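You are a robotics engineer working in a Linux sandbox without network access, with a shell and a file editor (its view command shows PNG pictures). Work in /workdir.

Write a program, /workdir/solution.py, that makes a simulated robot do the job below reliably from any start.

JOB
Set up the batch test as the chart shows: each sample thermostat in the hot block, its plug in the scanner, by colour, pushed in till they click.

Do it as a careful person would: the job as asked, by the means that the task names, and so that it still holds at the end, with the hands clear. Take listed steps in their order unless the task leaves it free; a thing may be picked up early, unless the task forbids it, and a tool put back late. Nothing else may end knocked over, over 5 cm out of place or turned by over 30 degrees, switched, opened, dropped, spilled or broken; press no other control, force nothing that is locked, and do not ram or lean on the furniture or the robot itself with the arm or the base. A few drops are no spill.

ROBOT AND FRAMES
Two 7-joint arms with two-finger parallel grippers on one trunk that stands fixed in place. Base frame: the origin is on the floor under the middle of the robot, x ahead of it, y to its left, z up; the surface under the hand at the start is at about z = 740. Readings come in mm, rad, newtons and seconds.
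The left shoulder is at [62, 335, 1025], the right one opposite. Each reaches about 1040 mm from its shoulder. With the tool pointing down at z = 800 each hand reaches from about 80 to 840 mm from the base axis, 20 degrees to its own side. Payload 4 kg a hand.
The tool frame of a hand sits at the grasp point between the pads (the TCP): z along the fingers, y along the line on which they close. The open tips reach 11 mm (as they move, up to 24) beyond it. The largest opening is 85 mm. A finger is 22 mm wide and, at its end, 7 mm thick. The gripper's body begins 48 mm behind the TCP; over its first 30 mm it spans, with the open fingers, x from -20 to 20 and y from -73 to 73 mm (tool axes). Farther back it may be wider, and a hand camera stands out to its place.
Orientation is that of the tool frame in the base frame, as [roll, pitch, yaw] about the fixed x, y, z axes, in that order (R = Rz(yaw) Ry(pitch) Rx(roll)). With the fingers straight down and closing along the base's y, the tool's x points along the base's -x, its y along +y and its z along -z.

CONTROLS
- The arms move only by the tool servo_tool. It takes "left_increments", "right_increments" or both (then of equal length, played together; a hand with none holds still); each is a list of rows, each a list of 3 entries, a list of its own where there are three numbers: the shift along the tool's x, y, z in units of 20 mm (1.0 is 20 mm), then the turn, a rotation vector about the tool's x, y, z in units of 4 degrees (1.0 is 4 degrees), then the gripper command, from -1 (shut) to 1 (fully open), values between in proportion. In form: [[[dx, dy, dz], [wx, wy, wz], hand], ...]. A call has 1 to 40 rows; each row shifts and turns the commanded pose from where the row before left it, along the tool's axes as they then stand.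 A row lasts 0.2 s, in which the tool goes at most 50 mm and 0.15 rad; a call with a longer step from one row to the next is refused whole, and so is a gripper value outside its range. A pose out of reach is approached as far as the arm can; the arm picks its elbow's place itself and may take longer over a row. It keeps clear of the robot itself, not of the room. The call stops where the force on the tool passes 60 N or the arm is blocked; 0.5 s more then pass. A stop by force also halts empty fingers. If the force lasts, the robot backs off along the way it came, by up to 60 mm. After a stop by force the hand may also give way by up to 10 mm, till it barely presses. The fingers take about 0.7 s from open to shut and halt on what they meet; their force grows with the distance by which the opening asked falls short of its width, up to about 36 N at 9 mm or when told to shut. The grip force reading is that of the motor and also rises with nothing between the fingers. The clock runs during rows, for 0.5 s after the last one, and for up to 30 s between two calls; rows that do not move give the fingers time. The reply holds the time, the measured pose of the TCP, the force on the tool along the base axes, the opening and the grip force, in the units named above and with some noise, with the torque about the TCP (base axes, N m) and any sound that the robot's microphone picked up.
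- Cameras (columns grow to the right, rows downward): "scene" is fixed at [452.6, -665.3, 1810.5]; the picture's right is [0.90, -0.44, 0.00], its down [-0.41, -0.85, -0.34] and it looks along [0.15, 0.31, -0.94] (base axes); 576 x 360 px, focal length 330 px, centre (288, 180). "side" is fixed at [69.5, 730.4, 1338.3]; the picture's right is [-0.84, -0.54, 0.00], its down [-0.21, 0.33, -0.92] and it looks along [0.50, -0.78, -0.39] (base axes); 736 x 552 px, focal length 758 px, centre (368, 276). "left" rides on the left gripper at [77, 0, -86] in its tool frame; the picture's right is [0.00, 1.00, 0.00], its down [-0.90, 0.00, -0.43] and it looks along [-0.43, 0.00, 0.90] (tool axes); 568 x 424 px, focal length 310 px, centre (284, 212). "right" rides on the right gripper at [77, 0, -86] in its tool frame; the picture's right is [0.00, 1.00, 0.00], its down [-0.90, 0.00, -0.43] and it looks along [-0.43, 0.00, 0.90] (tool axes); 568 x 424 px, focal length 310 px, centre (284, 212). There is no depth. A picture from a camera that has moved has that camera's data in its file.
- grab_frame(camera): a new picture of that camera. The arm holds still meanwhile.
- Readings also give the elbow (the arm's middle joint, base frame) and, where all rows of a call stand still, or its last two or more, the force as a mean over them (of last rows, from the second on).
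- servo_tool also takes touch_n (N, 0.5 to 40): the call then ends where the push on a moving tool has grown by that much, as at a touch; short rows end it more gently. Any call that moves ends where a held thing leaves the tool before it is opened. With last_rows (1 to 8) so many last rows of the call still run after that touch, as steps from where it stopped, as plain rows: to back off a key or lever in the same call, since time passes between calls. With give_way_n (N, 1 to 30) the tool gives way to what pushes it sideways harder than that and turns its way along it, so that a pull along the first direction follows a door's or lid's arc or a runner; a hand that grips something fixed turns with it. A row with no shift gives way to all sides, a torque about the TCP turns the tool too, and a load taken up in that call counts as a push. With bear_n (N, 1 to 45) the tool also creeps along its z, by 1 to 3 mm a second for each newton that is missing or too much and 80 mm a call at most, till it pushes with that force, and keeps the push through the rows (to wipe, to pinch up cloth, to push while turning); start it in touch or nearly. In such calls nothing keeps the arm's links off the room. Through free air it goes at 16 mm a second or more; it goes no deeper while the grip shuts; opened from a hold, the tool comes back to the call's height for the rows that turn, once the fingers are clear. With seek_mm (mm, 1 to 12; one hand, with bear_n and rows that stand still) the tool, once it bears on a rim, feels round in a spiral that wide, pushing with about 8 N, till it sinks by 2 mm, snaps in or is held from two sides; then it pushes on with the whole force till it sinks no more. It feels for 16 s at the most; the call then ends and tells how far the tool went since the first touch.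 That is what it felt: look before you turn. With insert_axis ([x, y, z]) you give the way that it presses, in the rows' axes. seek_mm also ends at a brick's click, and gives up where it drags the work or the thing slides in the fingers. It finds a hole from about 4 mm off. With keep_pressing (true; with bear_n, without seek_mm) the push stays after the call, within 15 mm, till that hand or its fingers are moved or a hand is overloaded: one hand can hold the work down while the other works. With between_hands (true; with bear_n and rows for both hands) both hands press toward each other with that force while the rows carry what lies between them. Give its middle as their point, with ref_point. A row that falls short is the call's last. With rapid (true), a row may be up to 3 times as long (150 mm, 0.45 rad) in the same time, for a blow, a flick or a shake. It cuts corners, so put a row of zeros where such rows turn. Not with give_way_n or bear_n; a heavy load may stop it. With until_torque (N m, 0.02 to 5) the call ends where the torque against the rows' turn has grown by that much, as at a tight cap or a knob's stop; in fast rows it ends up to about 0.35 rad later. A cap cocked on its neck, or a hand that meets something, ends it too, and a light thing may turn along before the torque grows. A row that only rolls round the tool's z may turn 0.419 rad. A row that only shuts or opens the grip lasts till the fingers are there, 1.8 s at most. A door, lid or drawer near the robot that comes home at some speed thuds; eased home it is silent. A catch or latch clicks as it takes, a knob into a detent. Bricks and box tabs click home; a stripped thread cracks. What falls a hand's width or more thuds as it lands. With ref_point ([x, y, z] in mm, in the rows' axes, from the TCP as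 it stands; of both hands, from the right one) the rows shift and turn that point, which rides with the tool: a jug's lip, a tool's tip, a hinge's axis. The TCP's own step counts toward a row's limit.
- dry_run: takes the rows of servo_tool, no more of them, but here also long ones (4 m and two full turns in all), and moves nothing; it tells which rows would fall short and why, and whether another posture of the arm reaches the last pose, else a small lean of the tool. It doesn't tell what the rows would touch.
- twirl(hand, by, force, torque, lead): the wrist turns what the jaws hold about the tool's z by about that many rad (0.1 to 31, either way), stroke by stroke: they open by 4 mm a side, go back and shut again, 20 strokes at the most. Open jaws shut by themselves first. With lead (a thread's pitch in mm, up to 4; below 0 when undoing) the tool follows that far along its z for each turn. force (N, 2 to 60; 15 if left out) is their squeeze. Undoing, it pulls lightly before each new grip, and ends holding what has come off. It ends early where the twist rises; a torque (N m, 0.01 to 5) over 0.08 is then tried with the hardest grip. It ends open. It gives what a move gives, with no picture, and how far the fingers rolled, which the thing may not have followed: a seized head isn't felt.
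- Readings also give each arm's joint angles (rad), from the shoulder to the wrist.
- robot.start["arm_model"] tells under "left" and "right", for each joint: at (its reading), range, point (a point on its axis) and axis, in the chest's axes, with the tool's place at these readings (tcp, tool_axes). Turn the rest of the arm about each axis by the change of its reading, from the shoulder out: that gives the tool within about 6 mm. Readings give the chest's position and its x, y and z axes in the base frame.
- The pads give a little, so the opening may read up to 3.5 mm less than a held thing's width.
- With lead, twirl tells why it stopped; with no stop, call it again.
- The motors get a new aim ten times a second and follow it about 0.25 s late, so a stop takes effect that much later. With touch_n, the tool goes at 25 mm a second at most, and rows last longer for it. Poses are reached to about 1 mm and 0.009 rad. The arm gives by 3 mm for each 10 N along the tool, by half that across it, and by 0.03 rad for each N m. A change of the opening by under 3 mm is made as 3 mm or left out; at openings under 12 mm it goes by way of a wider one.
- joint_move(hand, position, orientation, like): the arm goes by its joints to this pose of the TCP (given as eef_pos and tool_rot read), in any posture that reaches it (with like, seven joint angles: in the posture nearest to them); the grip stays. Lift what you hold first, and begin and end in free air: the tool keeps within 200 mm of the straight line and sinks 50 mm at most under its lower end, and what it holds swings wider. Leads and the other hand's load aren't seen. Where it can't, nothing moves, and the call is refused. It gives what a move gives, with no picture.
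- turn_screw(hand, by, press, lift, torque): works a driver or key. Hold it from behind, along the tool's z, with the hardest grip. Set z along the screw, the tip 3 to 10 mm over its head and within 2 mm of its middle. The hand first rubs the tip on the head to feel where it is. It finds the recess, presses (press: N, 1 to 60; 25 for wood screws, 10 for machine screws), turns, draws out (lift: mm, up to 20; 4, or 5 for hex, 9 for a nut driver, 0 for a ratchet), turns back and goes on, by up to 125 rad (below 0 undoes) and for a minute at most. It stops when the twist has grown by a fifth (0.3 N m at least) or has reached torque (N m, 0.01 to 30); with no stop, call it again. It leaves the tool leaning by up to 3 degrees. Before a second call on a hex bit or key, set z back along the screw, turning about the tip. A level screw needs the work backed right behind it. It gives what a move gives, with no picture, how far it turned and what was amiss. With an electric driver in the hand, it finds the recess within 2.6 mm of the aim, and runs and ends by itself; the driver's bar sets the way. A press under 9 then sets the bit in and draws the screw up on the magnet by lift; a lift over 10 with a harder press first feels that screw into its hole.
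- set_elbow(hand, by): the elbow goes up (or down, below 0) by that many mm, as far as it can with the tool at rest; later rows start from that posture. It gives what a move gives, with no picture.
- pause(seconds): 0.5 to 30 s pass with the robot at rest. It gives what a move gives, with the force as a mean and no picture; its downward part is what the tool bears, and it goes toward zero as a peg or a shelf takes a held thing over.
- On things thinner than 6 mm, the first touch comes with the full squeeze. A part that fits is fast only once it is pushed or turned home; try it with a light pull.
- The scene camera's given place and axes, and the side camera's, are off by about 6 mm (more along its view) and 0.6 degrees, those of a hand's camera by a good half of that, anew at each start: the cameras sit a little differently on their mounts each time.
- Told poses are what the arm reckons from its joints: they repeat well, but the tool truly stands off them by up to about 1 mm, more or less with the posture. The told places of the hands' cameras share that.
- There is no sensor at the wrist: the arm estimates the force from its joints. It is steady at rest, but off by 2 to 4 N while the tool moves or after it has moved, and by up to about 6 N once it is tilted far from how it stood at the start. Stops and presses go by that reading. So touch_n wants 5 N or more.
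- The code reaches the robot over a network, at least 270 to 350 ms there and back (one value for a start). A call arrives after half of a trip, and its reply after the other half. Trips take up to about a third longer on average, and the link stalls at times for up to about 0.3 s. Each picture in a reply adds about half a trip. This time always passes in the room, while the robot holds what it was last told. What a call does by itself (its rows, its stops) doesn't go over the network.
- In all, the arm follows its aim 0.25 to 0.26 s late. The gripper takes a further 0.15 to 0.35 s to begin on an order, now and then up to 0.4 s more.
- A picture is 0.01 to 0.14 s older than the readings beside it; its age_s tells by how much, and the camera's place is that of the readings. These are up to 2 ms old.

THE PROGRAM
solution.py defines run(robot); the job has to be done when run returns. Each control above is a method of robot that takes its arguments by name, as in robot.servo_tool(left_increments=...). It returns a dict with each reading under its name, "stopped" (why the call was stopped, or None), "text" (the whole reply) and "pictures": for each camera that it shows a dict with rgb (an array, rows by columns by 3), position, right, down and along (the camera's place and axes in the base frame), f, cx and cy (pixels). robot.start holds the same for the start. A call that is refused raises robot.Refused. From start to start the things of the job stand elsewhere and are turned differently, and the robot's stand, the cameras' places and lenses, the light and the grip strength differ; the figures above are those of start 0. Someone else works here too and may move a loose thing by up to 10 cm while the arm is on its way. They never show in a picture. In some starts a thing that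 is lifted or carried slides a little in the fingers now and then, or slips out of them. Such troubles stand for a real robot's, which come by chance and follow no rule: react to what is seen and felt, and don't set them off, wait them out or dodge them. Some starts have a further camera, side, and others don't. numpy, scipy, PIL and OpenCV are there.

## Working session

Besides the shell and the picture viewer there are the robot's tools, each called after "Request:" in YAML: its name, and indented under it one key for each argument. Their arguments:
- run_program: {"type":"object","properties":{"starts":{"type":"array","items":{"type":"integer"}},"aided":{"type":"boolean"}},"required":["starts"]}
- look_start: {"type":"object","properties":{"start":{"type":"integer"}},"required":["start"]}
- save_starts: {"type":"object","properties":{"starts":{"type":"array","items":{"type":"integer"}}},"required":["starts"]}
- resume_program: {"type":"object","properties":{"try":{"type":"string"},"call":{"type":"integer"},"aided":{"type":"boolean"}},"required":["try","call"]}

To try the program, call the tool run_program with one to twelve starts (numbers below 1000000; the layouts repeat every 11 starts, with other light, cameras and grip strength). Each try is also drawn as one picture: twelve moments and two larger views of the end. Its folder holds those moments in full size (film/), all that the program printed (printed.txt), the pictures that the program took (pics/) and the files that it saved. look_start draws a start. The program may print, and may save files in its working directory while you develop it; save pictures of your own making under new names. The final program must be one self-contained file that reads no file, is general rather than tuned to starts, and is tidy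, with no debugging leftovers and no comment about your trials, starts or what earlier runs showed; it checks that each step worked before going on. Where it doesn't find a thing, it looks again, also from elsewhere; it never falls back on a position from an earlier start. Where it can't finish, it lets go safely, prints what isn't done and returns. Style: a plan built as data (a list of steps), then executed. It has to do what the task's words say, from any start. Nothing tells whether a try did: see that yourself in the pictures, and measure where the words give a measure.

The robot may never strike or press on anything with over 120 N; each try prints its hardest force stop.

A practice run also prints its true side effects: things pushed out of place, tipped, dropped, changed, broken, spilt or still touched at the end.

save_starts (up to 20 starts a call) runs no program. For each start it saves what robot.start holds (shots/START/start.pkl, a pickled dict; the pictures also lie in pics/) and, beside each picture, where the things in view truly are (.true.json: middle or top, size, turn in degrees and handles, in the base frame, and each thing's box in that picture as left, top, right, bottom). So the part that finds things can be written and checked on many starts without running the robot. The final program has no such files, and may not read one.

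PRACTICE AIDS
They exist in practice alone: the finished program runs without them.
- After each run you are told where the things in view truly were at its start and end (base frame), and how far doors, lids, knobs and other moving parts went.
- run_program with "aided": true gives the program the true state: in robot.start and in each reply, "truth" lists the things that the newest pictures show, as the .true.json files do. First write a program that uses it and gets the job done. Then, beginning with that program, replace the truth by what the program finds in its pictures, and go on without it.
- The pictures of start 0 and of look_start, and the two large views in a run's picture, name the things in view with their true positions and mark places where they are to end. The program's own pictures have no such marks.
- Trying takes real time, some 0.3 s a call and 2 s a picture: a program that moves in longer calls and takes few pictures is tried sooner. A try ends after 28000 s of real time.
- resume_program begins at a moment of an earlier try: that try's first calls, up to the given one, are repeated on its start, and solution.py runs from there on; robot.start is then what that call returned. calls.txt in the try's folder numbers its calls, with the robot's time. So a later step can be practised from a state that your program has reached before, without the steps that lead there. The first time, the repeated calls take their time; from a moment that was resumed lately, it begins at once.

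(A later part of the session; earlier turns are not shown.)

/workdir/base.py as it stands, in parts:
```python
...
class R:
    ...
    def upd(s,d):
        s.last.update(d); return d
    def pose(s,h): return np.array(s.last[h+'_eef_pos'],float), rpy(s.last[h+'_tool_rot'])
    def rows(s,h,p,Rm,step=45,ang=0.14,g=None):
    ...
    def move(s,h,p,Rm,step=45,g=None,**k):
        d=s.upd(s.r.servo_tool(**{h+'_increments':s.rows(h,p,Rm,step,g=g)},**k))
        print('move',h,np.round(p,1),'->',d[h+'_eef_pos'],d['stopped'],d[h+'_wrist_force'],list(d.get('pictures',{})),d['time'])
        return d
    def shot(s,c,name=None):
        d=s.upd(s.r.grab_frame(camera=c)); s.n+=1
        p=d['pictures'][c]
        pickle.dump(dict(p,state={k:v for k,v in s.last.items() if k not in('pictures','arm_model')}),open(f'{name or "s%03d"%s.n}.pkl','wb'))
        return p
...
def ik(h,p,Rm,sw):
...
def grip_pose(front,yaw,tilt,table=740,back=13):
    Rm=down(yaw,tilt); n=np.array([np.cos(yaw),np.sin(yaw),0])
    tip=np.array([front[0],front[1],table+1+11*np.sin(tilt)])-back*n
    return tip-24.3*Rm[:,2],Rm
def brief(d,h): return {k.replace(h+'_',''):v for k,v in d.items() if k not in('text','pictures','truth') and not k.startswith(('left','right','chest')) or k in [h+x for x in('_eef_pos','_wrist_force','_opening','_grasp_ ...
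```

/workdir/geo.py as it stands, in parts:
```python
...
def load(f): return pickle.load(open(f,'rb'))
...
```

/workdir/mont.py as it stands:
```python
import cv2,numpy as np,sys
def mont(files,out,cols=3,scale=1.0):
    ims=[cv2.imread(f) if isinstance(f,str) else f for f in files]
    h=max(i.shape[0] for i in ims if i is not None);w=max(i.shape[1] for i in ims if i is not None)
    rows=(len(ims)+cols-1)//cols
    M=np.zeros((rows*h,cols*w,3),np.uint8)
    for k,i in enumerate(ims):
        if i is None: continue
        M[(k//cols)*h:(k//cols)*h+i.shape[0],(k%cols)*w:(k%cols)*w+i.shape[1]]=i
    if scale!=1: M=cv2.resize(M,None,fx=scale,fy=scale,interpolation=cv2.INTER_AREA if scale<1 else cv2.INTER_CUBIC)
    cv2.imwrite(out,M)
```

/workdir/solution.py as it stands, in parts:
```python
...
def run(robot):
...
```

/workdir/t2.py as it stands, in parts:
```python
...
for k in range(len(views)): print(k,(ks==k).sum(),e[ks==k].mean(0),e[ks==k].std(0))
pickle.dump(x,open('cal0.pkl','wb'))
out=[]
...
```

```bash
mkdir -p /workdir/src; cd /workdir/src; cat > p0_head.py <<'E'
"""Batch test set-up: six sample thermostats into the hot block, their plugs into the scanner.

The job is a list of steps (see make_plan) that run() works through.  Lengths are in mm,
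angles in rad.  A frame is a 4 x 4 matrix.  Three kinds of frame are used:
  panel  origin on the bench under the middle of a box's front, x into the box, z up
  end    origin in the middle of the front of a thermostat's or plug's body, x along its nose
  tool   the robot's own tool frame
"""
import itertools
from collections import namedtuple

import cv2
import numpy as np
from scipy import ndimage
from scipy.optimize import least_squares, minimize
from scipy.spatial.transform import Rotation

# ----------------------------------------------------------------------------- the equipment

COLOURS = ("red", "orange", "yellow", "green", "blue", "white")    # channels 1 to 6 of the chart
KINDS = ("thermostat", "plug")
HANDS = ("left", "right")

Box = namedtuple("Box", "name pitch half_width depth")
BOXES = {"thermostat": Box("hot block", 42.0, 128.0, 125.0),
         "plug": Box("scanner", 38.0, 118.0, 115.0)}
BOX_HEIGHT = 90.0
BOX_SPACING = 280.0        # the scanner stands about this far to the right of the hot block
SOCKET_HEIGHT = 45.0
LABEL_HEIGHT = 71.5
BENCH_HEIGHT = 740.0       # first guess; the calibration measures it
BENCH_FRONT = -230.0       # the bench's front edge in a panel's frame

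Shape = namedtuple("Shape", "length width height nose")
SHAPES = {"thermostat": Shape(22.0, 18.0, 10.0, 12.0), "plug": Shape(24.0, 13.0, 11.0, 10.0)}

# Chromaticity of each paint after dividing the picture by the bench's colour.
TINTS = {"red": (0.32, -0.165, -0.155), "orange": (0.28, -0.07, -0.21), "yellow": (0.2, 0.025, -0.225),
         "green": (-0.09, 0.12, -0.03), "blue": (-0.14, -0.08, 0.22), "grey": (0.02, -0.04, 0.02)}


# ----------------------------------------------------------------------------- geometry

def rot(axis, angle):
    """Rotation matrix about the x (0), y (1) or z (2) axis."""
    c, s = np.cos(angle), np.sin(angle)
    i, j = (axis + 1) % 3, (axis + 2) % 3
    matrix = np.eye(3)
    matrix[i, i], matrix[i, j], matrix[j, i], matrix[j, j] = c, -s, s, c
    return matrix


def frame(position=(0, 0, 0), rotation=np.eye(3)):
    matrix = np.eye(4)
    matrix[:3, :3], matrix[:3, 3] = rotation, position
    return matrix


def level_frame(x, y, z, yaw):
    return frame((x, y, z), rot(2, yaw))


def inverse(pose):
    return frame(-pose[:3, :3].T @ pose[:3, 3], pose[:3, :3].T)


def apply(pose, points):
    return np.asarray(points, float) @ pose[:3, :3].T + pose[:3, 3]


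def shifted(pose, offset):
    """The pose moved by an offset along the base axes."""
    return frame(pose[:3, 3] + offset, pose[:3, :3])


def yaw_of(pose):
    return np.arctan2(pose[1, 0], pose[0, 0])


def wrap(angle):
    return (angle + np.pi) % (2 * np.pi) - np.pi


def turn_between(a, b):
    """Rotation vector from pose a to pose b, in a's axes."""
    return Rotation.from_matrix(a[:3, :3].T @ b[:3, :3]).as_rotvec()


def blend(a, b, share):
    turn = Rotation.from_rotvec(turn_between(a, b) * share).as_matrix()
    return frame(a[:3, 3] + (b[:3, 3] - a[:3, 3]) * share, a[:3, :3] @ turn)


def corners(xs, ys, zs):
    return np.array(list(itertools.product(xs, ys, zs)), float)


def hand_down(yaw, tilt):
    """Fingers down and swung forward by tilt, with the camera behind them, facing yaw."""
    return rot(2, yaw) @ rot(1, -tilt) @ np.diag([-1.0, 1.0, -1.0])


def socket_frame(panel, kind, colour):
    """Where an end's frame lies once it is home."""
    return panel @ frame((0, (2.5 - COLOURS.index(colour)) * BOXES[kind].pitch, SOCKET_HEIGHT))


# ----------------------------------------------------------------------------- the gripper's shape

CAMERA_MOUNT = np.array([77.0, 0.0, -86.0])
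CAMERA_LOOK = np.array([-0.43, 0.0, 0.903])


def tip_reach(opening):
    """How far the finger tips stand beyond the TCP."""
    return np.sqrt(57.5 ** 2 - (opening / 2 - 5.7) ** 2) - 33.0


def finger_parts(opening):
    """Both fingers as convex parts; each is two rectangles (half width, y from, y to, z)."""
    gap, tip = opening / 2, tip_reach(opening)
    knuckle = 66.0 + (opening - 30.0) * 0.06
    parts = [((11, gap, gap + 7.5, tip), (11, gap, gap + 7.5, tip - 38)),
             ((8, gap + 6, gap + 12, tip - 2), (8, gap + 6, gap + 16, tip - 36)),
             ((13.5, gap + 1, gap + 20, tip - 37), (13.5, gap + 1, gap + 33, tip - 54)),
             ((19.5, gap + 1, gap + 15, tip - 42), (19.5, 6, 22, -78)),
             ((11, gap + 18, gap + 33, tip - 54), (11, knuckle - 16, knuckle, -72))]
    return [np.vstack([corners((-x, x), (side * y0, side * y1), (z,)) for x, y0, y1, z in part])
            for part in parts for side in (1, -1)]


E
cat > p1_vision.py <<'E'
# ----------------------------------------------------------------------------- pictures

class Picture:
    """A camera picture with its place; pictures of a hand camera also keep the hand's state."""

    def __init__(self, data, tool=None, opening=None):
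        self.rgb = np.asarray(data["rgb"])[..., :3].astype(np.float32)
        u, _, vt = np.linalg.svd(np.column_stack([data["right"], data["down"], data["along"]]))
        self.told = frame(data["position"], u @ vt)
        self.pose = self.told
        self.focal, self.centre = float(data["f"]), np.array([data["cx"], data["cy"]]) - 0.5
        self.tool, self.opening = tool, opening
        self.size = np.array(self.rgb.shape[1::-1])

    def correct(self, mount_error):
        """Allow for the camera's mounting error (shift in mm, then turn in mrad)."""
        self.pose = self.told @ frame(mount_error[:3], Rotation.from_rotvec(mount_error[3:] / 1000).as_matrix())
        return self

    def project(self, points):
        local = (np.asarray(points, float) - self.pose[:3, 3]) @ self.pose[:3, :3]
        return self.centre + self.focal * local[..., :2] / np.maximum(local[..., 2:], 5.0)

    def on_level(self, pixels, z):
        """Where the rays through these pixels meet the height z."""
        flat = (np.asarray(pixels, float) - self.centre) / self.focal
        rays = flat @ self.pose[:3, :2].T + self.pose[:3, 2]
        return self.pose[:3, 3] + rays * (z - self.pose[2, 3]) / np.minimum(rays[..., 2:], -0.05)

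    def inside(self, pixels, margin=0):
        return np.all((pixels >= margin) & (pixels <= self.size - 1 - margin), axis=-1)

    def silhouette(self, parts, grow=0):
        """Mask of the pixels that convex parts, given in the base frame, cover."""
        mask = np.zeros(self.rgb.shape[:2], np.uint8)
        for part in parts:
            a, b = np.triu_indices(len(part), 1)
            points = np.vstack([part[a] + (part[b] - part[a]) * s for s in np.linspace(0, 1, 9)])
            points = points[(points - self.pose[:3, 3]) @ self.pose[:3, 2] > 10]
            if len(points) > 2:
                cv2.fillConvexPoly(mask, cv2.convexHull(self.project(points).round().astype(np.int32)), 1)
        return cv2.dilate(mask, np.ones((2 * grow + 1, 2 * grow + 1), np.uint8)) > 0

    def finger_mask(self, grow=3):
        if self.tool is None:
            return np.zeros(self.rgb.shape[:2], bool)
        return self.silhouette([apply(self.tool, part) for part in finger_parts(self.opening)], grow)


def sample(image, pixels):
    """Bilinear values of an image at an array of (column, row) places; 0 outside of it."""
    flat = pixels.reshape(-1, pixels.shape[-2], 2).astype(np.float32)
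    return cv2.remap(image, flat, None, cv2.INTER_LINEAR).reshape(pixels.shape[:-1] + image.shape[2:])


def ramp(values, low, high):
    return np.clip((values - low) / (high - low), 0, 1)


def surface_maps(picture):
    """How much each pixel looks like each paint or material, from 0 to 1."""
    rgb = cv2.GaussianBlur(picture.rgb, (0, 0), 0.7) + 3.0
    red, green, blue = rgb[::3, ::3].reshape(-1, 3).T
    greenish = (green > 1.08 * red) & (green > 1.03 * blue) & (green < 1.7 * red) & (green > 45)
    pixels = rgb[::3, ::3].reshape(-1, 3)[greenish]
    if len(pixels) < 200:
        pixels = np.array([[110.0, 137.0, 113.0]])
    bench = np.median(pixels[pixels[:, 1] >= np.percentile(pixels[:, 1], 55)], axis=0)
    ratio = rgb / bench
    tint = ratio / ratio.sum(2, keepdims=True) - 1 / 3
    brightness = ratio.mean(2)

    plain = ((np.linalg.norm(tint, axis=2) < 0.022) & (brightness > 0.55) & (brightness < 1.3)).astype(np.float32)
    small = cv2.GaussianBlur(np.dstack([plain, plain * brightness])[::4, ::4].astype(np.float32), (0, 0), 7)
    light = brightness / cv2.resize((small[..., 1] + 0.01) / (small[..., 0] + 0.01), tuple(picture.size))

    maps = {}
    for colour in COLOURS[:5]:
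        paint = np.array(TINTS[colour])
        share = tint @ paint / (paint @ paint)
        stray = np.linalg.norm(tint - share[..., None] * paint, axis=2)
        maps[colour] = ramp(share, 0.25, 0.65) * ramp(stray - 0.035 * np.clip(share, 0, 1.5), 0.045, 0.015)
        maps[colour] *= ramp(light, 0.18, 0.3)
    grey = np.array(TINTS["grey"])
    colourless = ramp(np.linalg.norm(tint - grey, axis=2), 0.1, 0.06)
    greyness = ramp(tint @ grey / (grey @ grey), 0.25, 0.65) * colourless
    maps["metal"] = np.maximum(greyness * ramp(light, 0.3, 0.45), colourless * ramp(light, 1.2, 1.4))
    maps["white"] = colourless * ramp(light + 0.35 * greyness, 1.15, 1.5)
    maps["black"] = ramp(light, 0.62, 0.38) * ramp(np.linalg.norm(tint - grey, axis=2), 0.2, 0.12)
    maps["brown"] = ramp(light, 0.95, 0.7) * ramp(tint[..., 0], 0.03, 0.07)
    maps["brass"] = ramp(tint[..., 0] - tint[..., 2], 0.08, 0.2) * ramp(tint[..., 1], -0.08, -0.04)
    maps["dark"] = ramp(light, 0.85, 0.55)
    maps["bench"] = ramp(np.linalg.norm(tint, axis=2), 0.04, 0.02)
    return {name: values.astype(np.float32) for name, values in maps.items()}


def blobs(mask, least):
    count, _, stats, centres = cv2.connectedComponentsWithStats(mask.astype(np.uint8))
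    return centres[1:count][stats[1:count, cv2.CC_STAT_AREA] >= least]


# ----------------------------------------------------------------------------- finding the boxes

def both_panels(hot_block):
    return {"thermostat": hot_block, "plug": hot_block @ frame((0, -BOX_SPACING, 0))}


def station_marks():
    """Telltale spots of the two boxes in the hot block's panel frame, by what they look like."""
    marks = {colour: [] for colour in COLOURS[:5]}
    for kind, panel in both_panels(np.eye(4)).items():
        for colour in marks:
            y = socket_frame(panel, kind, colour)[1, 3]
            marks[colour] += [(11, y + dy, BOX_HEIGHT) for dy in (-7, 0, 7)] + [(0, y + 9, LABEL_HEIGHT)]
    marks["yellow"] += [(36, y, BOX_HEIGHT) for y in (-30, 0, 30)]
    marks["metal"] = [(36, y, BOX_HEIGHT) for y in (-110, -75, 75, 110)]
    marks["dark"] = [(72, -BOX_SPACING + y, BOX_HEIGHT) for y in (-70, 70)]
    marks["bench"] = [(-70, y, 0) for y in (80, -30, -140, -250, -360)] + [(40, 215, 0), (40, -490, 0)]
    return {name: np.array(points, float) for name, points in marks.items()}


def guess_station(pictures):
    """Rough places of the hot block's panel as (score, frame), best first, from its colour labels."""
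    marks, all_maps = station_marks(), [surface_maps(picture) for picture in pictures]
    guesses = []
    for picture, maps in zip(pictures, all_maps):
        spots = {i: picture.on_level(blobs(maps[COLOURS[i]] > 0.5, 4), BENCH_HEIGHT + BOX_HEIGHT)[:, :2]
                 for i in range(5)}
        for (i, j), kind in itertools.product(itertools.combinations(range(5), 2), KINDS):
            pitch = BOXES[kind].pitch
            for a, b in itertools.product(spots[i], spots[j]):
                if j - i > 1 and abs(np.hypot(*(a - b)) / (pitch * (j - i)) - 1) < 0.12:
                    yaw = np.arctan2(*(a - b)[::-1]) - np.pi / 2
                    y = (2.5 - (i + j) / 2) * pitch - (kind == "plug") * BOX_SPACING
                    guesses.append(level_frame(*(a + b) / 2, BENCH_HEIGHT, yaw) @ frame((-11, -y, 0)))
    guesses = [guess for guess in guesses if 350 < np.hypot(*guess[:2, 3]) < 1100 and guess[:3, 0] @ guess[:3, 3] > 0]
    if not guesses:
        return []
    poses, scores = np.array(guesses), np.zeros(len(guesses))
    for picture, maps in zip(pictures, all_maps):
        for name, points in marks.items():
            world = np.einsum("gij,pj->gpi", poses[:, :3, :3], points) + poses[:, None, :3, 3]
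            evidence = cv2.dilate(maps[name], np.ones((3, 3), np.uint8))
            scores += sample(evidence, picture.project(world)).sum(1) * (0.3 if name == "bench" else 1.0)
    best = []
    for k in np.argsort(-scores):
        if all(np.linalg.norm(poses[k, :3, 3] - other[:3, 3]) > 60 for _, other in best):
            best.append((scores[k], poses[k]))
    return best[:4]


def panel_patch(picture, centre, half_width, half_height, scale):
    """The picture as seen square to a panel, round a frame that lies in it."""
    right, down = np.meshgrid(np.arange(-half_width * scale, half_width * scale + 1) / scale,
                              np.arange(-half_height * scale, half_height * scale + 1) / scale)
    points = apply(centre, np.dstack([np.zeros_like(right), -right, -down]))
    return sample(picture.rgb, picture.project(points))


def find_mark(picture, centre, mark, search):
    """The pixel at the middle of a label or an empty socket expected near a frame, or None."""
    scale = 3
    half_width, half_height = {"label": (17, 14), "thermostat": (12, 7), "plug": (7, 7)}[mark]
    patch = panel_patch(picture, centre, half_width + search, half_height + search, scale)
    x, y = np.abs(np.meshgrid(np.arange(-half_width * scale, half_width * scale + 1) / scale,
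                              np.arange(-half_height * scale, half_height * scale + 1) / scale))
    if mark == "label":
        outside = np.maximum(x - 13.8, y - 10.8)
        patch = cv2.GaussianBlur(patch, (0, 0), 1)
        edges = (cv2.Sobel(patch, -1, 1, 0) ** 2 + cv2.Sobel(patch, -1, 0, 1) ** 2).sum(2) ** 0.25
        match = cv2.matchTemplate(edges, np.exp(-outside ** 2 / 1.3).astype(np.float32), cv2.TM_CCOEFF_NORMED,
                                  mask=(outside > -2).astype(np.float32))
    else:
        outside = np.maximum(x - 8.7, y - 4.0) if mark == "thermostat" else np.hypot(x, y) - 3.3
        match = cv2.matchTemplate(patch.mean(2), ramp(outside, -0.4, 0.4).astype(np.float32), cv2.TM_CCOEFF_NORMED)
    match = np.nan_to_num(match, posinf=0, neginf=0)
    row, column = np.unravel_index(match.argmax(), match.shape)
    if match[row, column] < (0.68 if mark == "label" else 0.85) or not 0 < min(row, column) <= max(row, column) < len(match) - 1:
        return None
    offsets = []
    for index, (a, b, c) in ((column, match[row, column - 1:column + 2]), (row, match[row - 1:row + 2, column])):
        offsets.append((index + 0.5 * (a - c) / min(a - 2 * b + c, -1e-9)) / scale - search)
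    return picture.project(apply(centre, (0, -offsets[0], -offsets[1])))


def find_marks(picture, panel, kind, search):
    """The labels and empty sockets of one box in a picture, as (points in the panel, pixels)."""
    points, pixels, hidden = [], [], picture.finger_mask()
    for colour, (mark, offset) in itertools.product(COLOURS, ((kind, (0, 0, 0)),
                                                              ("label", (0.4, 0, LABEL_HEIGHT - SOCKET_HEIGHT)))):
        local = socket_frame(np.eye(4), kind, colour) @ frame(offset)
        centre = panel @ local
        sight, expected = centre[:3, 3] - picture.pose[:3, 3], picture.project(centre[:3, 3])
        distance = np.linalg.norm(sight)
        if distance > 450 or sight @ panel[:3, 0] < 0.35 * distance or not picture.inside(expected, 20):
            continue
        pixel = None if hidden[int(expected[1]), int(expected[0])] else find_mark(picture, centre, mark, search)
        if pixel is not None:
            points.append(local[:3, 3])
            pixels.append(pixel)
    return np.reshape(points, (-1, 3)), np.reshape(pixels, (-1, 2))


def adjust_station(views, panels, mounts, search):
    """Fit the panels' places and the cameras' mounting errors to pictures given as (hand, picture).

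    Returns the new panels, the new errors, the marks found on each box and the misfit in pixels."""
    seen = [(hand, picture, kind) + find_marks(picture.correct(mounts[hand]), panels[kind], kind, search)
            for hand, picture in views for kind in KINDS]
    seen = [entry for entry in seen if len(entry[3]) >= 3]
    counts = {kind: sum(len(entry[3]) for entry in seen if entry[2] == kind) for kind in KINDS}
    if not seen:
        return panels, mounts, counts, np.inf

    def unpack(x):
        hot_block = panels["thermostat"] @ level_frame(*x[:3], x[3] / 200)
        scanner = both_panels(hot_block)["plug"] @ level_frame(x[4], x[5], 0, x[6] / 200)
        return {"thermostat": hot_block, "plug": scanner}, {"left": x[7:13], "right": x[13:19]}

    def misfit(x):
        new_panels, new_mounts = unpack(x)
        errors = [(picture.correct(new_mounts[hand]).project(apply(new_panels[kind], points)) - pixels).ravel()
                  for hand, picture, kind, points, pixels in seen]
        height = (new_panels["plug"][2, 3] - BENCH_HEIGHT) / 10
        return np.concatenate([x[7:] / np.tile([4, 4, 4, 8, 8, 8], 2), x[4:7] / 20, [height]] + errors)

    fit = least_squares(misfit, np.concatenate([np.zeros(7), mounts["left"], mounts["right"]]), loss="soft_l1")
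    return (*unpack(fit.x), counts, float(np.median(np.abs(misfit(fit.x)[16:]))))


E
cd ..; cat > build.sh <<'E'
#!/bin/bash
cd /workdir; cat src/p*.py > lib.py
E
chmod +x build.sh; ./build.sh; cat > t4.py <<'E'
from lib import *
import pickle,json,time
np.set_printoptions(precision=1,suppress=True,linewidth=170)
G={}
for i in range(31):
    d=pickle.load(open(f'shots/{i}/start.pkl','rb'))
    t=time.time()
    g=guess_station([Picture(p) for p in d['pictures'].values()])
    g2=guess_station([Picture(p) for k,p in d['pictures'].items() if k!='side'])
    f=lambda g:' '.join('%5.1f (%4.0f %4.0f %5.1f)'%(s,*p[:2,3],np.degrees(yaw_of(p))) for s,p in g[:2])
    print(i%11,len(d['pictures']),f(g),'|',f(g2),'%.1f'%(time.time()-t))
E
python3 t4.py | sort -n
```

```text
0 4 109.9 ( 726 -196   0.2)  48.5 ( 727 -478  -0.0) |  78.9 ( 725 -198   0.3)  35.2 ( 724   81   0.4) 0.7
0 4 114.6 ( 723 -196  -0.1)  51.3 ( 722 -476   0.0) |  68.9 ( 723 -196  -0.1)  31.2 ( 722 -482   0.5) 0.9
0 4 134.3 ( 724 -197  -0.4)  66.5 ( 725   88  -0.3) | 101.0 ( 728 -192  -0.5)  45.9 ( 731   86  -0.5) 0.7
1 4 117.2 ( 725   54  -0.1)  55.7 ( 724 -233  -0.0) |  93.1 ( 725   54  -0.1)  45.4 ( 730 -220  -0.4) 0.7
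1 4 136.8 ( 725   54  -0.9)  63.9 ( 721 -224  -0.4) | 100.4 ( 725   54  -0.9)  44.0 ( 721 -230  -0.7) 0.7
1 4 154.6 ( 727   48  -0.2)  76.1 ( 727 -238  -0.1) | 116.9 ( 731   50   0.0)  56.6 ( 727 -236  -0.1) 0.7
2 4 114.8 ( 581 -436 -45.2)  55.4 ( 382 -633 -45.2) |  74.1 ( 581 -435 -45.2)  36.3 ( 382 -633 -45.2) 0.6
2 4 136.9 ( 585 -437 -45.0)  60.4 ( 385 -637 -44.9) |  83.2 ( 581 -440 -44.9)  39.7 ( 786 -236 -44.6) 0.7
2 4 143.5 ( 589 -439 -45.1)  66.2 ( 783 -243 -45.1) | 101.8 ( 584 -440 -44.9)  47.9 ( 783 -243 -45.1) 0.7
3 4 128.5 ( 652 -371 -44.5)  64.6 ( 855 -175 -45.4) | 109.6 ( 653 -370 -44.6)  55.0 ( 848 -172 -44.6) 0.7
3 4 134.1 ( 656 -367 -44.8)  59.4 ( 456 -568 -44.8) |  87.4 ( 656 -367 -44.8)  38.6 ( 459 -565 -44.8) 0.7
3 4 147.8 ( 653 -360 -45.2)  68.8 ( 854 -162 -45.6) |  97.1 ( 653 -360 -45.2)  45.9 ( 855 -164 -45.4) 0.8
4 4 110.2 ( 723  158   0.1)  56.2 ( 724 -130  -0.7) |  87.6 ( 723  158   0.1)  43.6 ( 721 -126   0.8) 0.7
4 4 120.3 ( 728  152   0.2)  63.3 ( 724 -131  -0.1) | 101.8 ( 728  152   0.2)  52.6 ( 724 -132  -0.0) 0.6
4 4 132.9 ( 722  149   0.5)  61.8 ( 722 -133   0.1) |  99.0 ( 723  149  -0.1)  48.9 ( 722 -135   0.1) 0.7
5 4 101.6 ( 589 -432 -44.8)  52.3 ( 388 -632 -45.0) |  61.1 ( 603 -439 -45.8)  31.2 ( 386 -633 -44.9) 0.7
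5 4 109.4 ( 587 -440 -44.9)  55.7 ( 788 -238 -44.8) |  87.4 ( 586 -442 -44.8)  45.4 ( 786 -240 -44.9) 0.7
5 4 137.5 ( 586 -446 -45.8)  64.4 ( 787 -251 -45.8) |  94.4 ( 586 -446 -45.8)  44.3 ( 383 -643 -46.0) 0.7
6 4 128.1 ( 721  107   0.3)  68.6 ( 723 -175   0.3) |  95.3 ( 721  107   0.3)  55.0 ( 723 -179   0.7) 0.7
6 4 130.8 ( 728   97  -0.3)  64.4 ( 726 -185  -0.7) |  97.4 ( 729  100  -0.5)  48.5 ( 726 -183  -0.7) 0.7
6 4 132.3 ( 728  106  -0.3)  57.3 ( 728 -181  -0.3) |  93.6 ( 728  106  -0.3)  41.5 ( 728 -174  -0.1) 0.7
7 4  91.6 ( 723  107  -0.2)  52.6 ( 719 -187   0.5) |  78.7 ( 716   96   0.4)  44.2 ( 719 -184   0.6) 0.7
7 4 114.4 ( 729   97   0.1)  54.0 ( 728  383   0.1) |  69.0 ( 729   97   0.2)  32.1 ( 728  381   0.1) 0.7
7 4 144.0 ( 727  103  -0.2)  67.2 ( 733 -185  -0.2) | 113.2 ( 727  103  -0.2)  52.5 ( 727 -181   0.4) 0.7
8 4  87.7 ( 657 -367 -45.0)  50.5 ( 461 -564 -45.1) |  72.0 ( 665 -365 -45.1)  38.2 ( 461 -564 -45.1) 0.7
8 4 111.8 ( 657 -372 -45.0)  54.5 ( 453 -577 -45.0) |  83.7 ( 651 -371 -44.8)  41.3 ( 453 -577 -45.0) 0.7
8 4 119.5 ( 658 -368 -45.0)  59.8 ( 458 -567 -44.7) |  77.5 ( 655 -370 -45.9)  40.5 ( 456 -570 -45.0) 0.7
9 4 112.8 ( 733  141   0.1)  53.3 ( 732 -140  -0.6) |  94.8 ( 733  141   0.1)  47.1 ( 732 -140  -0.6) 0.7
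9 4 160.6 ( 723  158  -0.5)  72.5 ( 721 -129  -0.2) | 116.7 ( 723  158  -0.5)  53.0 ( 721 -129  -0.2) 0.7
10 4 126.8 ( 726  104  -0.6)  67.6 ( 723 -182   0.5) |  85.5 ( 723  104   0.0)  48.0 ( 723 -182   0.5) 0.7
10 4 134.9 ( 724   92  -0.0)  68.2 ( 726 -188   0.2) |  89.2 ( 722  103  -0.5)  46.9 ( 726 -188   0.2) 0.7
```

```bash
cd /workdir/src; cat > p2_ends.py <<'E'
# ----------------------------------------------------------------------------- finding the ends of the leads

End = namedtuple("End", "colour kind pose score")


def block_surface(xs, half_width, half_height, step, faces="tlr"):
    """Points with outward normals on faces of a block: top, left, right, back, front."""
    def spread(low, high):
        count = max(1, round((high - low) / step))
        return low + (np.arange(count) + 0.5) * (high - low) / count

    x, y, z = spread(*xs), spread(-half_width, half_width), spread(-half_height, half_height)
    layout = {"t": (corners(x, y, [half_height]), (0, 0, 1)), "l": (corners(x, [half_width], z), (0, 1, 0)),
              "r": (corners(x, [-half_width], z), (0, -1, 0)), "b": (corners([xs[0]], y, z), (-1, 0, 0)),
              "f": (corners([xs[1]], y, z), (1, 0, 0))}
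    return np.vstack([np.hstack([layout[f][0], np.tile(layout[f][1], (len(layout[f][0]), 1))]) for f in faces])


def rod_surface(xs, radius, step):
    """Points with outward normals round a rod on the x axis."""
    x = np.arange(xs[0] + step / 2, xs[1], step)
    return np.array([(at, radius * np.sin(a), radius * np.cos(a), 0, np.sin(a), np.cos(a))
                     for at in x for a in np.radians((-90, -45, 0, 45, 90))])


def surround(xs, half_width, half_height, step):
    """Points just outside the two long sides of a block; those count that face the camera."""
    x, y = np.arange(xs[0] + step / 2, xs[1], step), half_width + 2.5
    return np.array([(at, side * y, -facing * half_height, 0, facing * side, 0.15)
                     for at in x for side in (1, -1) for facing in (1, -1)])


def end_model(kind, step):
    """An end's look as a list of (surface, weight, points with normals); "paint" is its colour."""
    if kind == "plug":
        body = block_surface((-24, 0), 6.5, 5.5, step, "tlrbf")
        body = body[(body[:, 3] == 0) | (np.hypot(body[:, 1], body[:, 2]) > 4)]
        return [("paint", 0.48, body), ("black", 0.17, rod_surface((-31, -24.5), 2.4, step)),
                ("cord", 0.1, rod_surface((-42, -32), 0.8, step)), ("metal", 0.05, rod_surface((2, 9), 1.6, step)),
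                ("clear", 0.2, surround((-24, 0), 6.5, 5.5, step))]
    case = block_surface((-8.3, 0), 8.8, 4.8, step)
    on_plate = (case[:, 5] > 0) & (np.abs(case[:, 1]) < 5.5) & (np.abs(case[:, 0] + 3.2) < 2.5)
    case = np.vstack([case[~on_plate], block_surface((0, 12), 8, 3.5, step, "tlrf")])
    return [("paint", 0.34, block_surface((-16.8, -8.3), 9, 5, step)), ("metal", 0.2, case),
            ("brass", 0.08, block_surface((-4.8, -1.6), 4.5, 5, step, "t")),
            ("brown", 0.05, block_surface((-22, -20.3), 7.5, 4, step, "tb")),
            ("white", 0.08, rod_surface((-30, -23), 2.0, step)), ("cord", 0.1, rod_surface((-41, -31), 0.8, step)),
            ("clear", 0.15, surround((-20, 10), 9, 5, step))]


COARSE_MODELS = {kind: end_model(kind, 3.5) for kind in KINDS}
FINE_MODELS = {kind: end_model(kind, 1.2) for kind in KINDS}


def box_corners(panel, kind, grow=0.0):
    box = BOXES[kind]
    return apply(panel, corners((-grow, box.depth + grow), (-box.half_width - grow, box.half_width + grow),
                                (0, BOX_HEIGHT + grow)))


def end_corners(pose, kind):
    shape = SHAPES[kind]
    return apply(pose, corners((-shape.length, shape.nose), (-shape.width / 2, shape.width / 2),
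                               (-shape.height / 2, shape.height / 2)))


class Scene:
    """What one picture shows of the bench top; the boxes and the fingers count as unknown."""

    def __init__(self, picture, panels, plugged=()):
        self.picture, self.panels = picture, panels
        self.level = panels["plug"][2, 3]
        self.maps = surface_maps(picture)
        solids = [box_corners(panels[kind], kind, 1.0) for kind in KINDS]
        solids += [end_corners(socket_frame(panels[kind], kind, colour), kind) for colour, kind in plugged]
        self.hidden = picture.finger_mask() | picture.silhouette(solids, 1)
        self.cache = {}

    def evidence(self, surface, colour):
        """A map from -1 (not that surface) over 0 (unknown) to 1 (that surface)."""
        key = (surface, colour if surface in ("paint", "cord", "clear") else None)
        if key not in self.cache:
            paint = self.maps[colour]
            if surface == "cord":
                values = cv2.dilate(paint, np.ones((3, 3), np.uint8))
            elif surface == "clear":
                values = 1 - np.maximum(paint, self.maps["white"])
            else:
                values = paint if surface == "paint" else self.maps[surface]
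            self.cache[key] = np.where(self.hidden, 0, 2 * values - 1).astype(np.float32)
        return self.cache[key]

    def likeness(self, model, colour, poses):
        """How well an end at each of these poses explains the picture, 1 at best."""
        total = np.zeros(len(poses))
        turns, places = poses[:, :3, :3], poses[:, None, :3, 3]
        sight = self.picture.pose[:3, 3] - poses[:, :3, 3]
        sight = np.einsum("gi,gij->gj", sight / np.linalg.norm(sight, axis=1, keepdims=True), turns)
        for surface, weight, points in model:
            facing = np.maximum(sight @ points[:, 3:].T, 0) + 1e-6
            pixels = self.picture.project(points[:, :3] @ turns.transpose(0, 2, 1) + places)
            total += weight * (sample(self.evidence(surface, colour), pixels) * facing).sum(1) / facing.sum(1)
        return total

    def fit_end(self, colour, kind, spot):
        """The best pose of an end whose painted part lies about at a spot."""
        z = self.level + SHAPES[kind].height / 2
        reach = (-8, -4, 0, 4, 8) if colour == "white" else (-3, 0, 3)
        tries = np.array([level_frame(*spot, z, yaw) for yaw in np.radians(np.arange(0, 360, 10))])
        tries = (tries[:, None] @ np.array([frame((12 + x, y, 0)) for x in reach for y in (-2, 0, 2)])).reshape(-1, 4, 4)
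        scores = self.likeness(COARSE_MODELS[kind], colour, tries)
        if scores.max() < 0.25:
            return End(colour, kind, tries[0], 0.0)
        middle = tries[scores.argmax()] @ frame((-12, 0, 0))

        def pose(x):
            return middle @ level_frame(x[0], x[1], 0, x[2] / 15) @ frame((12, 0, 0))

        fit = minimize(lambda x: -self.likeness(FINE_MODELS[kind], colour, pose(x)[None])[0], np.zeros(3),
                       method="Nelder-Mead", options={"initial_simplex": np.vstack([np.zeros(3), 1.5 * np.eye(3)]),
                                                      "xatol": 0.1, "fatol": 0.002})
        return End(colour, kind, pose(fit.x), -fit.fun)

    def painted_spots(self, colour):
        """Places on the bench where the colour covers more than a cord's width."""
        picture, cell = self.picture, 1.5
        x, y = np.meshgrid(np.arange(BENCH_FRONT - 40, 330, cell), np.arange(-850, 560, cell))
        points = apply(self.panels["thermostat"], np.dstack([x, y, np.full_like(x, 9.0)]))
        if "plan" not in self.cache:
            near = np.linalg.norm(points - picture.pose[:3, 3], axis=2) < 2.0 * picture.focal
            self.cache["plan"] = np.where(near[..., None], picture.project(points), -9)
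        paint = cv2.GaussianBlur(sample(self.maps[colour] * ~self.hidden, self.cache["plan"]), (0, 0), 3.5 / cell)
        peaks = (paint > 0.5) & (paint >= cv2.dilate(paint, np.ones((9, 9), np.uint8)))
        labels, count = ndimage.label(peaks)
        spots = [tuple(np.round(spot).astype(int)) for spot in ndimage.center_of_mass(peaks, labels, range(1, count + 1))]
        wide = cv2.blur(paint, (45, 45))
        spots = sorted((spot for spot in spots if wide[spot] < 0.45), key=lambda spot: wide[spot] - paint[spot])
        return [points[spot][:2] for spot in spots[:14]]

    def find_ends(self):
        """Every loose end in the picture, best first."""
        found = [self.fit_end(colour, kind, spot) for colour in COLOURS for spot in self.painted_spots(colour)
                 for kind in KINDS]
        ends = []
        for end in sorted(found, key=lambda end: -end.score):
            middle = apply(end.pose, (-8, 0, 0))
            if end.score > 0.42 and not any(other[:2] == end[:2] or np.linalg.norm(apply(other.pose, (-8, 0, 0)) - middle) < 12
                                            for other in ends):
                ends.append(end)
        return ends


E
cd ..; ./build.sh; cat > t5.py <<'E'
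from lib import *
import pickle,json,time,sys
from mont import mont
np.set_printoptions(precision=1,suppress=True,linewidth=170)
def tool_of(p): 
    B=np.array([p['right'],p['down'],p['along']]).T
    Rm=B@np.array([[0,1,0],[-.903,0,-.43],[-.43,0,.903]]); return frame(p['position']-Rm@CAMERA_MOUNT,Rm)
def draw(pic,ends,sc=None):
    im=pic.rgb[...,::-1].astype(np.uint8).copy()
    if sc is not None:
        cs,_=cv2.findContours(sc.hidden.astype(np.uint8),cv2.RETR_LIST,cv2.CHAIN_APPROX_NONE); cv2.drawContours(im,cs,-1,(255,255,0),1)
    for e in ends:
        s=SHAPES[e.kind]
        q=pic.project(apply(e.pose,[(-s.length,-s.width/2,s.height/2),(0,-s.width/2,s.height/2),(s.nose,0,0),(0,s.width/2,s.height/2),(-s.length,s.width/2,s.height/2)]))
        cv2.polylines(im,[(q*16).astype(np.int32)],True,(255,0,255),1,cv2.LINE_AA,4)
        cv2.putText(im,'%s%s %.2f'%(e.colour[0],e.kind[0],e.score),tuple((q[2]+[6,6]).astype(int)),0,.4,(0,255,255))
    return im
if __name__=='__main__':
    x=pickle.load(open('cal0.pkl','rb')); panels=both_panels(level_frame(724.5,-195.6,740,0))
    T={t['name'].split()[0]+t['name'].split()[-1]:t for t in json.load(open('shots/0/pics/000_left.true.json'))['things']}
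    out=[]
    for f,h in [('002_start0/s001','left'),('002_start0/s003','left'),('002_start0/s004','left'),('002_start0/s009','right'),('002_start0/s010','right'),('002_start0/s012','right'),('003_start0/s019','right'),('003_start0/s021','right'),('004_start0/s001','right')]:
        p=pickle.load(open('runs/'+f+'.pkl','rb'))
        pic=Picture(p,tool_of(p),p['state'][h+'_opening']).correct(x[:6] if h=='right' else x[7:13])
        t=time.time(); sc=Scene(pic,panels); ends=sc.find_ends(); print(f,'%.1f'%(time.time()-t))
        for e in ends:
            if e.colour+e.kind in T:
                t=T[e.colour+e.kind]; s=SHAPES[e.kind]
                print('  ',e.colour,e.kind,'%.2f'%e.score,apply(inverse(e.pose),t['centre'])-[(s.nose-s.length)/2,0,0],'%.1f'%np.degrees(wrap(yaw_of(e.pose)-np.radians(t['yaw']+90))))
        out.append(draw(pic,ends,sc))
    mont(out,'v/a.png',3)
E
python3 t5.py
```

```text
002_start0/s001 0.4
   red thermostat 0.87 [0.3 0.5 0. ] 0.9
   red plug 0.86 [ 0.4  0.2 -0.5] -0.8
   orange thermostat 0.78 [0.5 0.3 0. ] 0.1
   blue thermostat 0.77 [ 0.9 -0.4  0. ] -0.5
   yellow thermostat 0.74 [-0.1  0.6  0. ] -0.5
   yellow plug 0.52 [ 1.   1.1 -0.5] -4.3
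002_start0/s003 0.4
   red plug 0.91 [ 0.   0.1 -0.5] 0.1
   red thermostat 0.87 [ 0.4 -0.1  0. ] 1.1
   orange thermostat 0.80 [0.2 0.2 0. ] 0.3
   blue thermostat 0.79 [ 0.7 -0.5  0. ] -0.5
002_start0/s004 0.4
   blue thermostat 0.95 [ 0.6 -0.2  0. ] -0.7
   red plug 0.90 [ 0.3 -0.2 -0.5] 0.7
   red thermostat 0.85 [ 0.3 -0.1  0. ] 1.1
   orange thermostat 0.82 [0.5 0.8 0. ] -1.3
   yellow thermostat 0.71 [ 0.1 -0.4  0. ] 3.3
   yellow plug 0.66 [ 1.1 -0.2 -0.5] 1.6
002_start0/s009 0.4
   blue plug 0.91 [-0.6  0.4 -0.5] -0.8
   green plug 0.86 [ 0.2  0.2 -0.5] -1.3
   orange plug 0.78 [-0.4  0.1 -0.5] -0.1
   green thermostat 0.72 [ 1.  -0.2  0. ] -0.5
002_start0/s010 0.4
   blue plug 0.88 [-0.3  0.3 -0.5] -0.6
   orange plug 0.73 [-0.2 -0.3 -0.5] 0.1
   green plug 0.71 [-0.1  0.4 -0.5] -3.8
002_start0/s012 0.4
   blue plug 0.94 [-0.2  0.4 -0.5] -1.3
   orange plug 0.81 [ 0.3  0.1 -0.5] 0.5
   green plug 0.75 [ 0.1 -0.1 -0.5] -1.5
   green thermostat 0.59 [ 1.  -0.1  0. ] -1.5
003_start0/s019 0.4
   blue plug 0.83 [-0.8  0.1 -0.5] 0.3
   green plug 0.76 [-0.  -0.2 -0.5] -3.2
003_start0/s021 0.4
   blue plug 0.83 [-0.8  0.1 -0.5] 0.2
   green plug 0.75 [ 0.  -0.2 -0.5] -2.6
004_start0/s001 0.3
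   blue thermostat 0.91 [0.6 0.2 0. ] 0.4
   orange thermostat 0.75 [0.9 0.  0. ] -1.8
```

View /workdir/v/a.png

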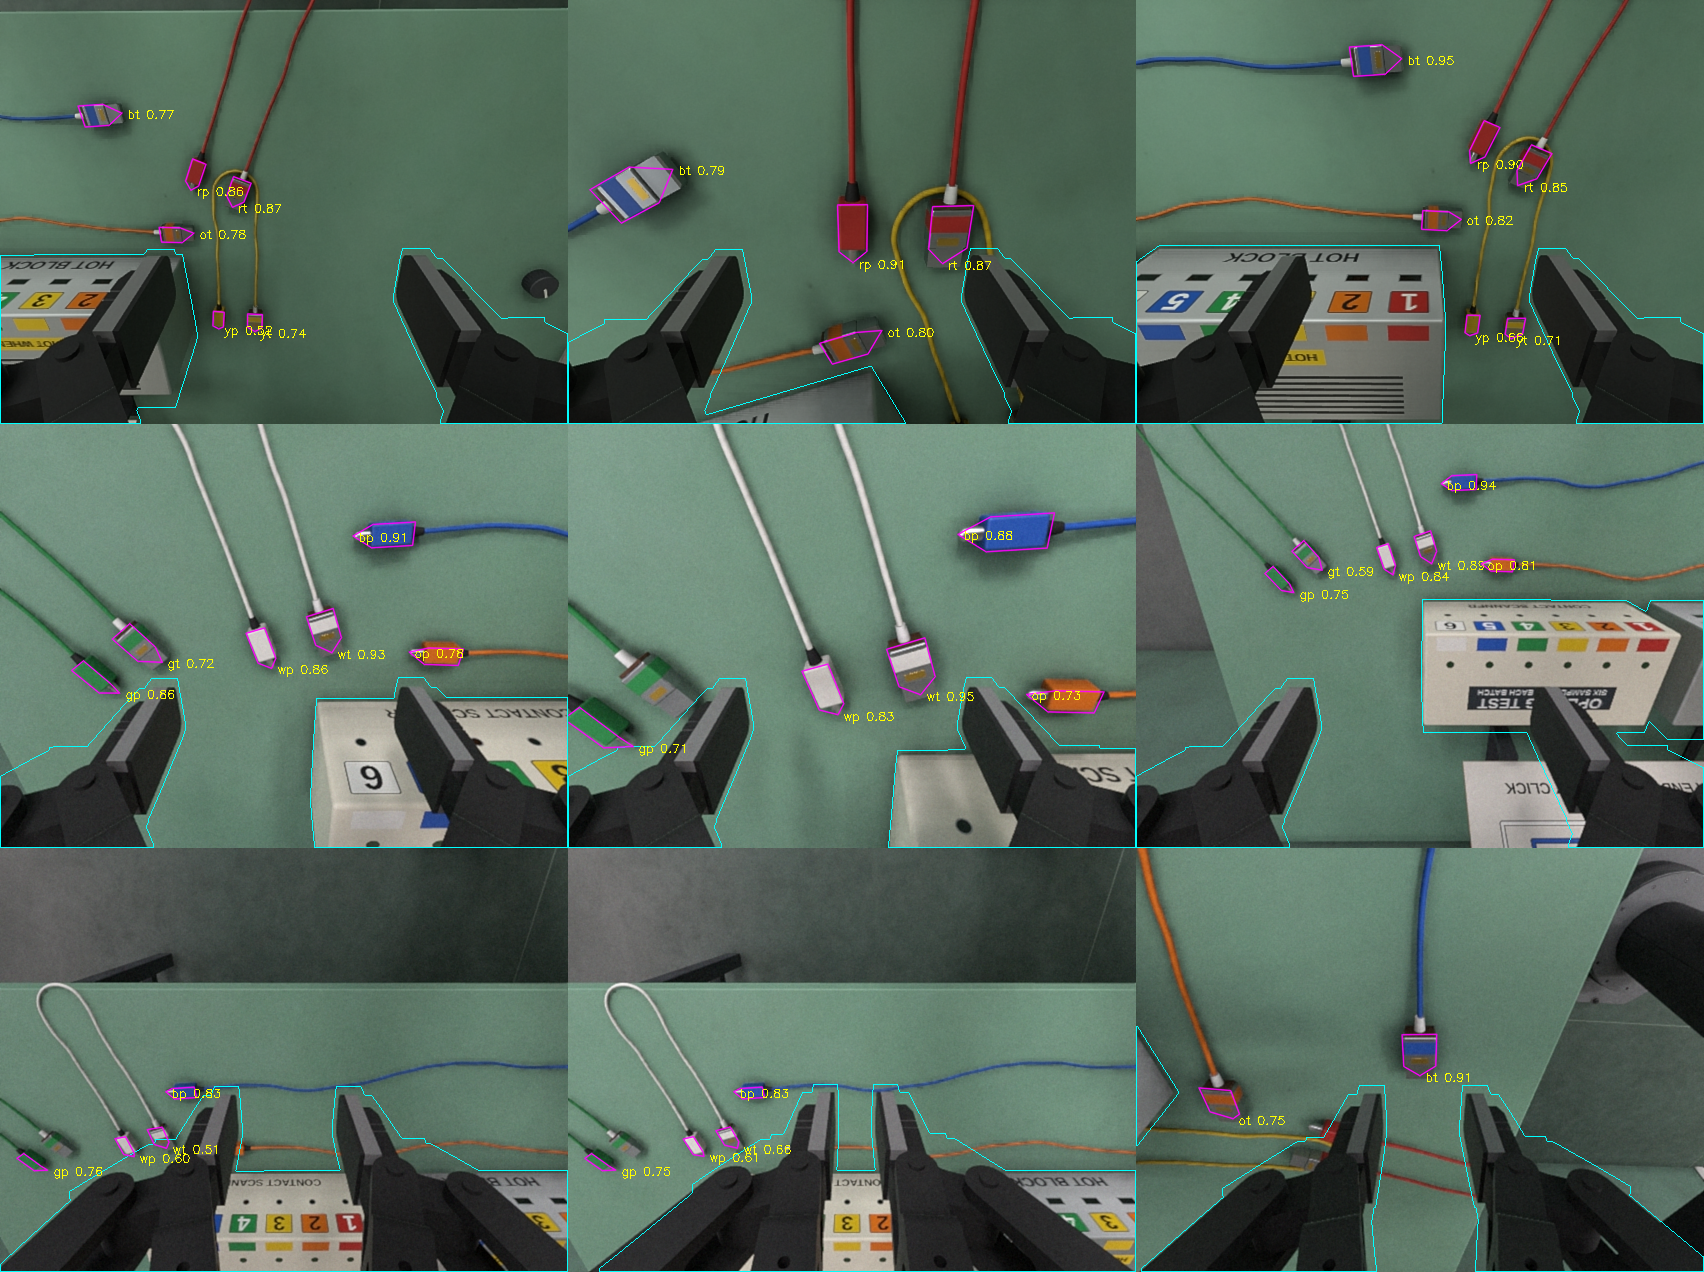

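```bash
cd /workdir; cat base.py > solution.py; cat >> solution.py <<'E'
def run(robot):
    r=R(robot); d=np.radians; h='right'
    def rel(v,n=1,still=0,tag='',**k):
        p,Rm=r.pose(h)
        x=r.upd(robot.servo_tool(right_increments=[[(Rm.T@np.array(v,float)/20/n).tolist(),[0,0,0],r.g[h]]]*n+[[[0,0,0],[0,0,0],r.g[h]]]*still,**k))
        print(tag,v,k,'->',x[h+'_eef_pos'],x[h+'_wrist_force'],x[h+'_opening'],x['stopped'],x.get('heard'),x['time'],{a:b for a,b in x.items() if not a.startswith(('left_','right_','chest','right j')) and a not in('text','pictures','time','stopped','heard')})
        return x
    r.move('left',[330,540,1050],down(0))
    yaw=d(94);n=np.array([np.cos(yaw),np.sin(yaw),0]); front=np.array([569,-112,0.])+5*n
    p,Rm=grip_pose(front,yaw,d(15)); hov=p+[0,0,50]
    r.upd(robot.joint_move(hand=h,position=hov.tolist(),orientation=Rot.from_matrix(Rm).as_euler('xyz').tolist(),like=ik(h,hov,Rm,0).tolist()))
    r.g[h]=-.2
    for v in [[0,0,0]]*2+[[0,.5,0]]*4+[[0,-.5,0]]*4+[[0,0,.5]]*3+[[0,0,-.5]]*3+[[0,20,0],[0,-20,0],[0,0,20],[0,0,-20]]: rel(v)
    r.move(h,p+[0,0,10],Rm)
    rel([0,0,-20],10,touch_n=6); rel([0,0,0],still=2); rel([0,0,1]);rel([0,0,1]);rel([0,0,1]);rel([0,0,1])
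    r.move(h,p,Rm);r.move(h,p,Rm); r.g[h]=-1; rel([0,0,0])
    pg,Rg=r.pose(h); front[2]=745; loc=Rg.T@(front-pg); loc[1]=0
    r.move(h,p+[0,0,60],Rm)
    R2=down(0,d(15)); pin=np.array([724.5,-195.6-63,785])-R2@loc; print('pin',pin)
    r.move(h,pin+[-50,0,20],R2,step=25)
    for off in ([0,1.2,0],[0,-2,0],[0,0,1.2],[0,0,-1.2],[0,0,2.2],[0,0,-2.2]):
        for k in range(2):
            x=r.upd(robot.servo_tool(right_increments=r.rows(h,pin+[-17,0,0]+off,R2)))
        print('off',off,np.round(np.array(x[h+'_eef_pos'])-pin,1))
        x=rel([13,0,0],8,touch_n=7); print('   depth',np.round(np.array(x[h+'_eef_pos'])-pin+[12,0,0],1))
        rel([-12,0,0],3)
    r.shot(h)
    for k in range(2): r.move(h,pin+[-16,2.5,2],R2)
    x=rel([0,0,0],bear_n=25,seek_mm=5,insert_axis=(R2.T@[1,0,0]).tolist()); print(x['text'][-400:])
    rel([0,0,0],still=2); r.shot(h)
    r.g[h]=-.25; rel([0,0,0]); rel([0,0,0],still=2); rel([0,0,10]); rel([0,0,50],3)
    r.shot(h)
E
```

```text
(no output)
```

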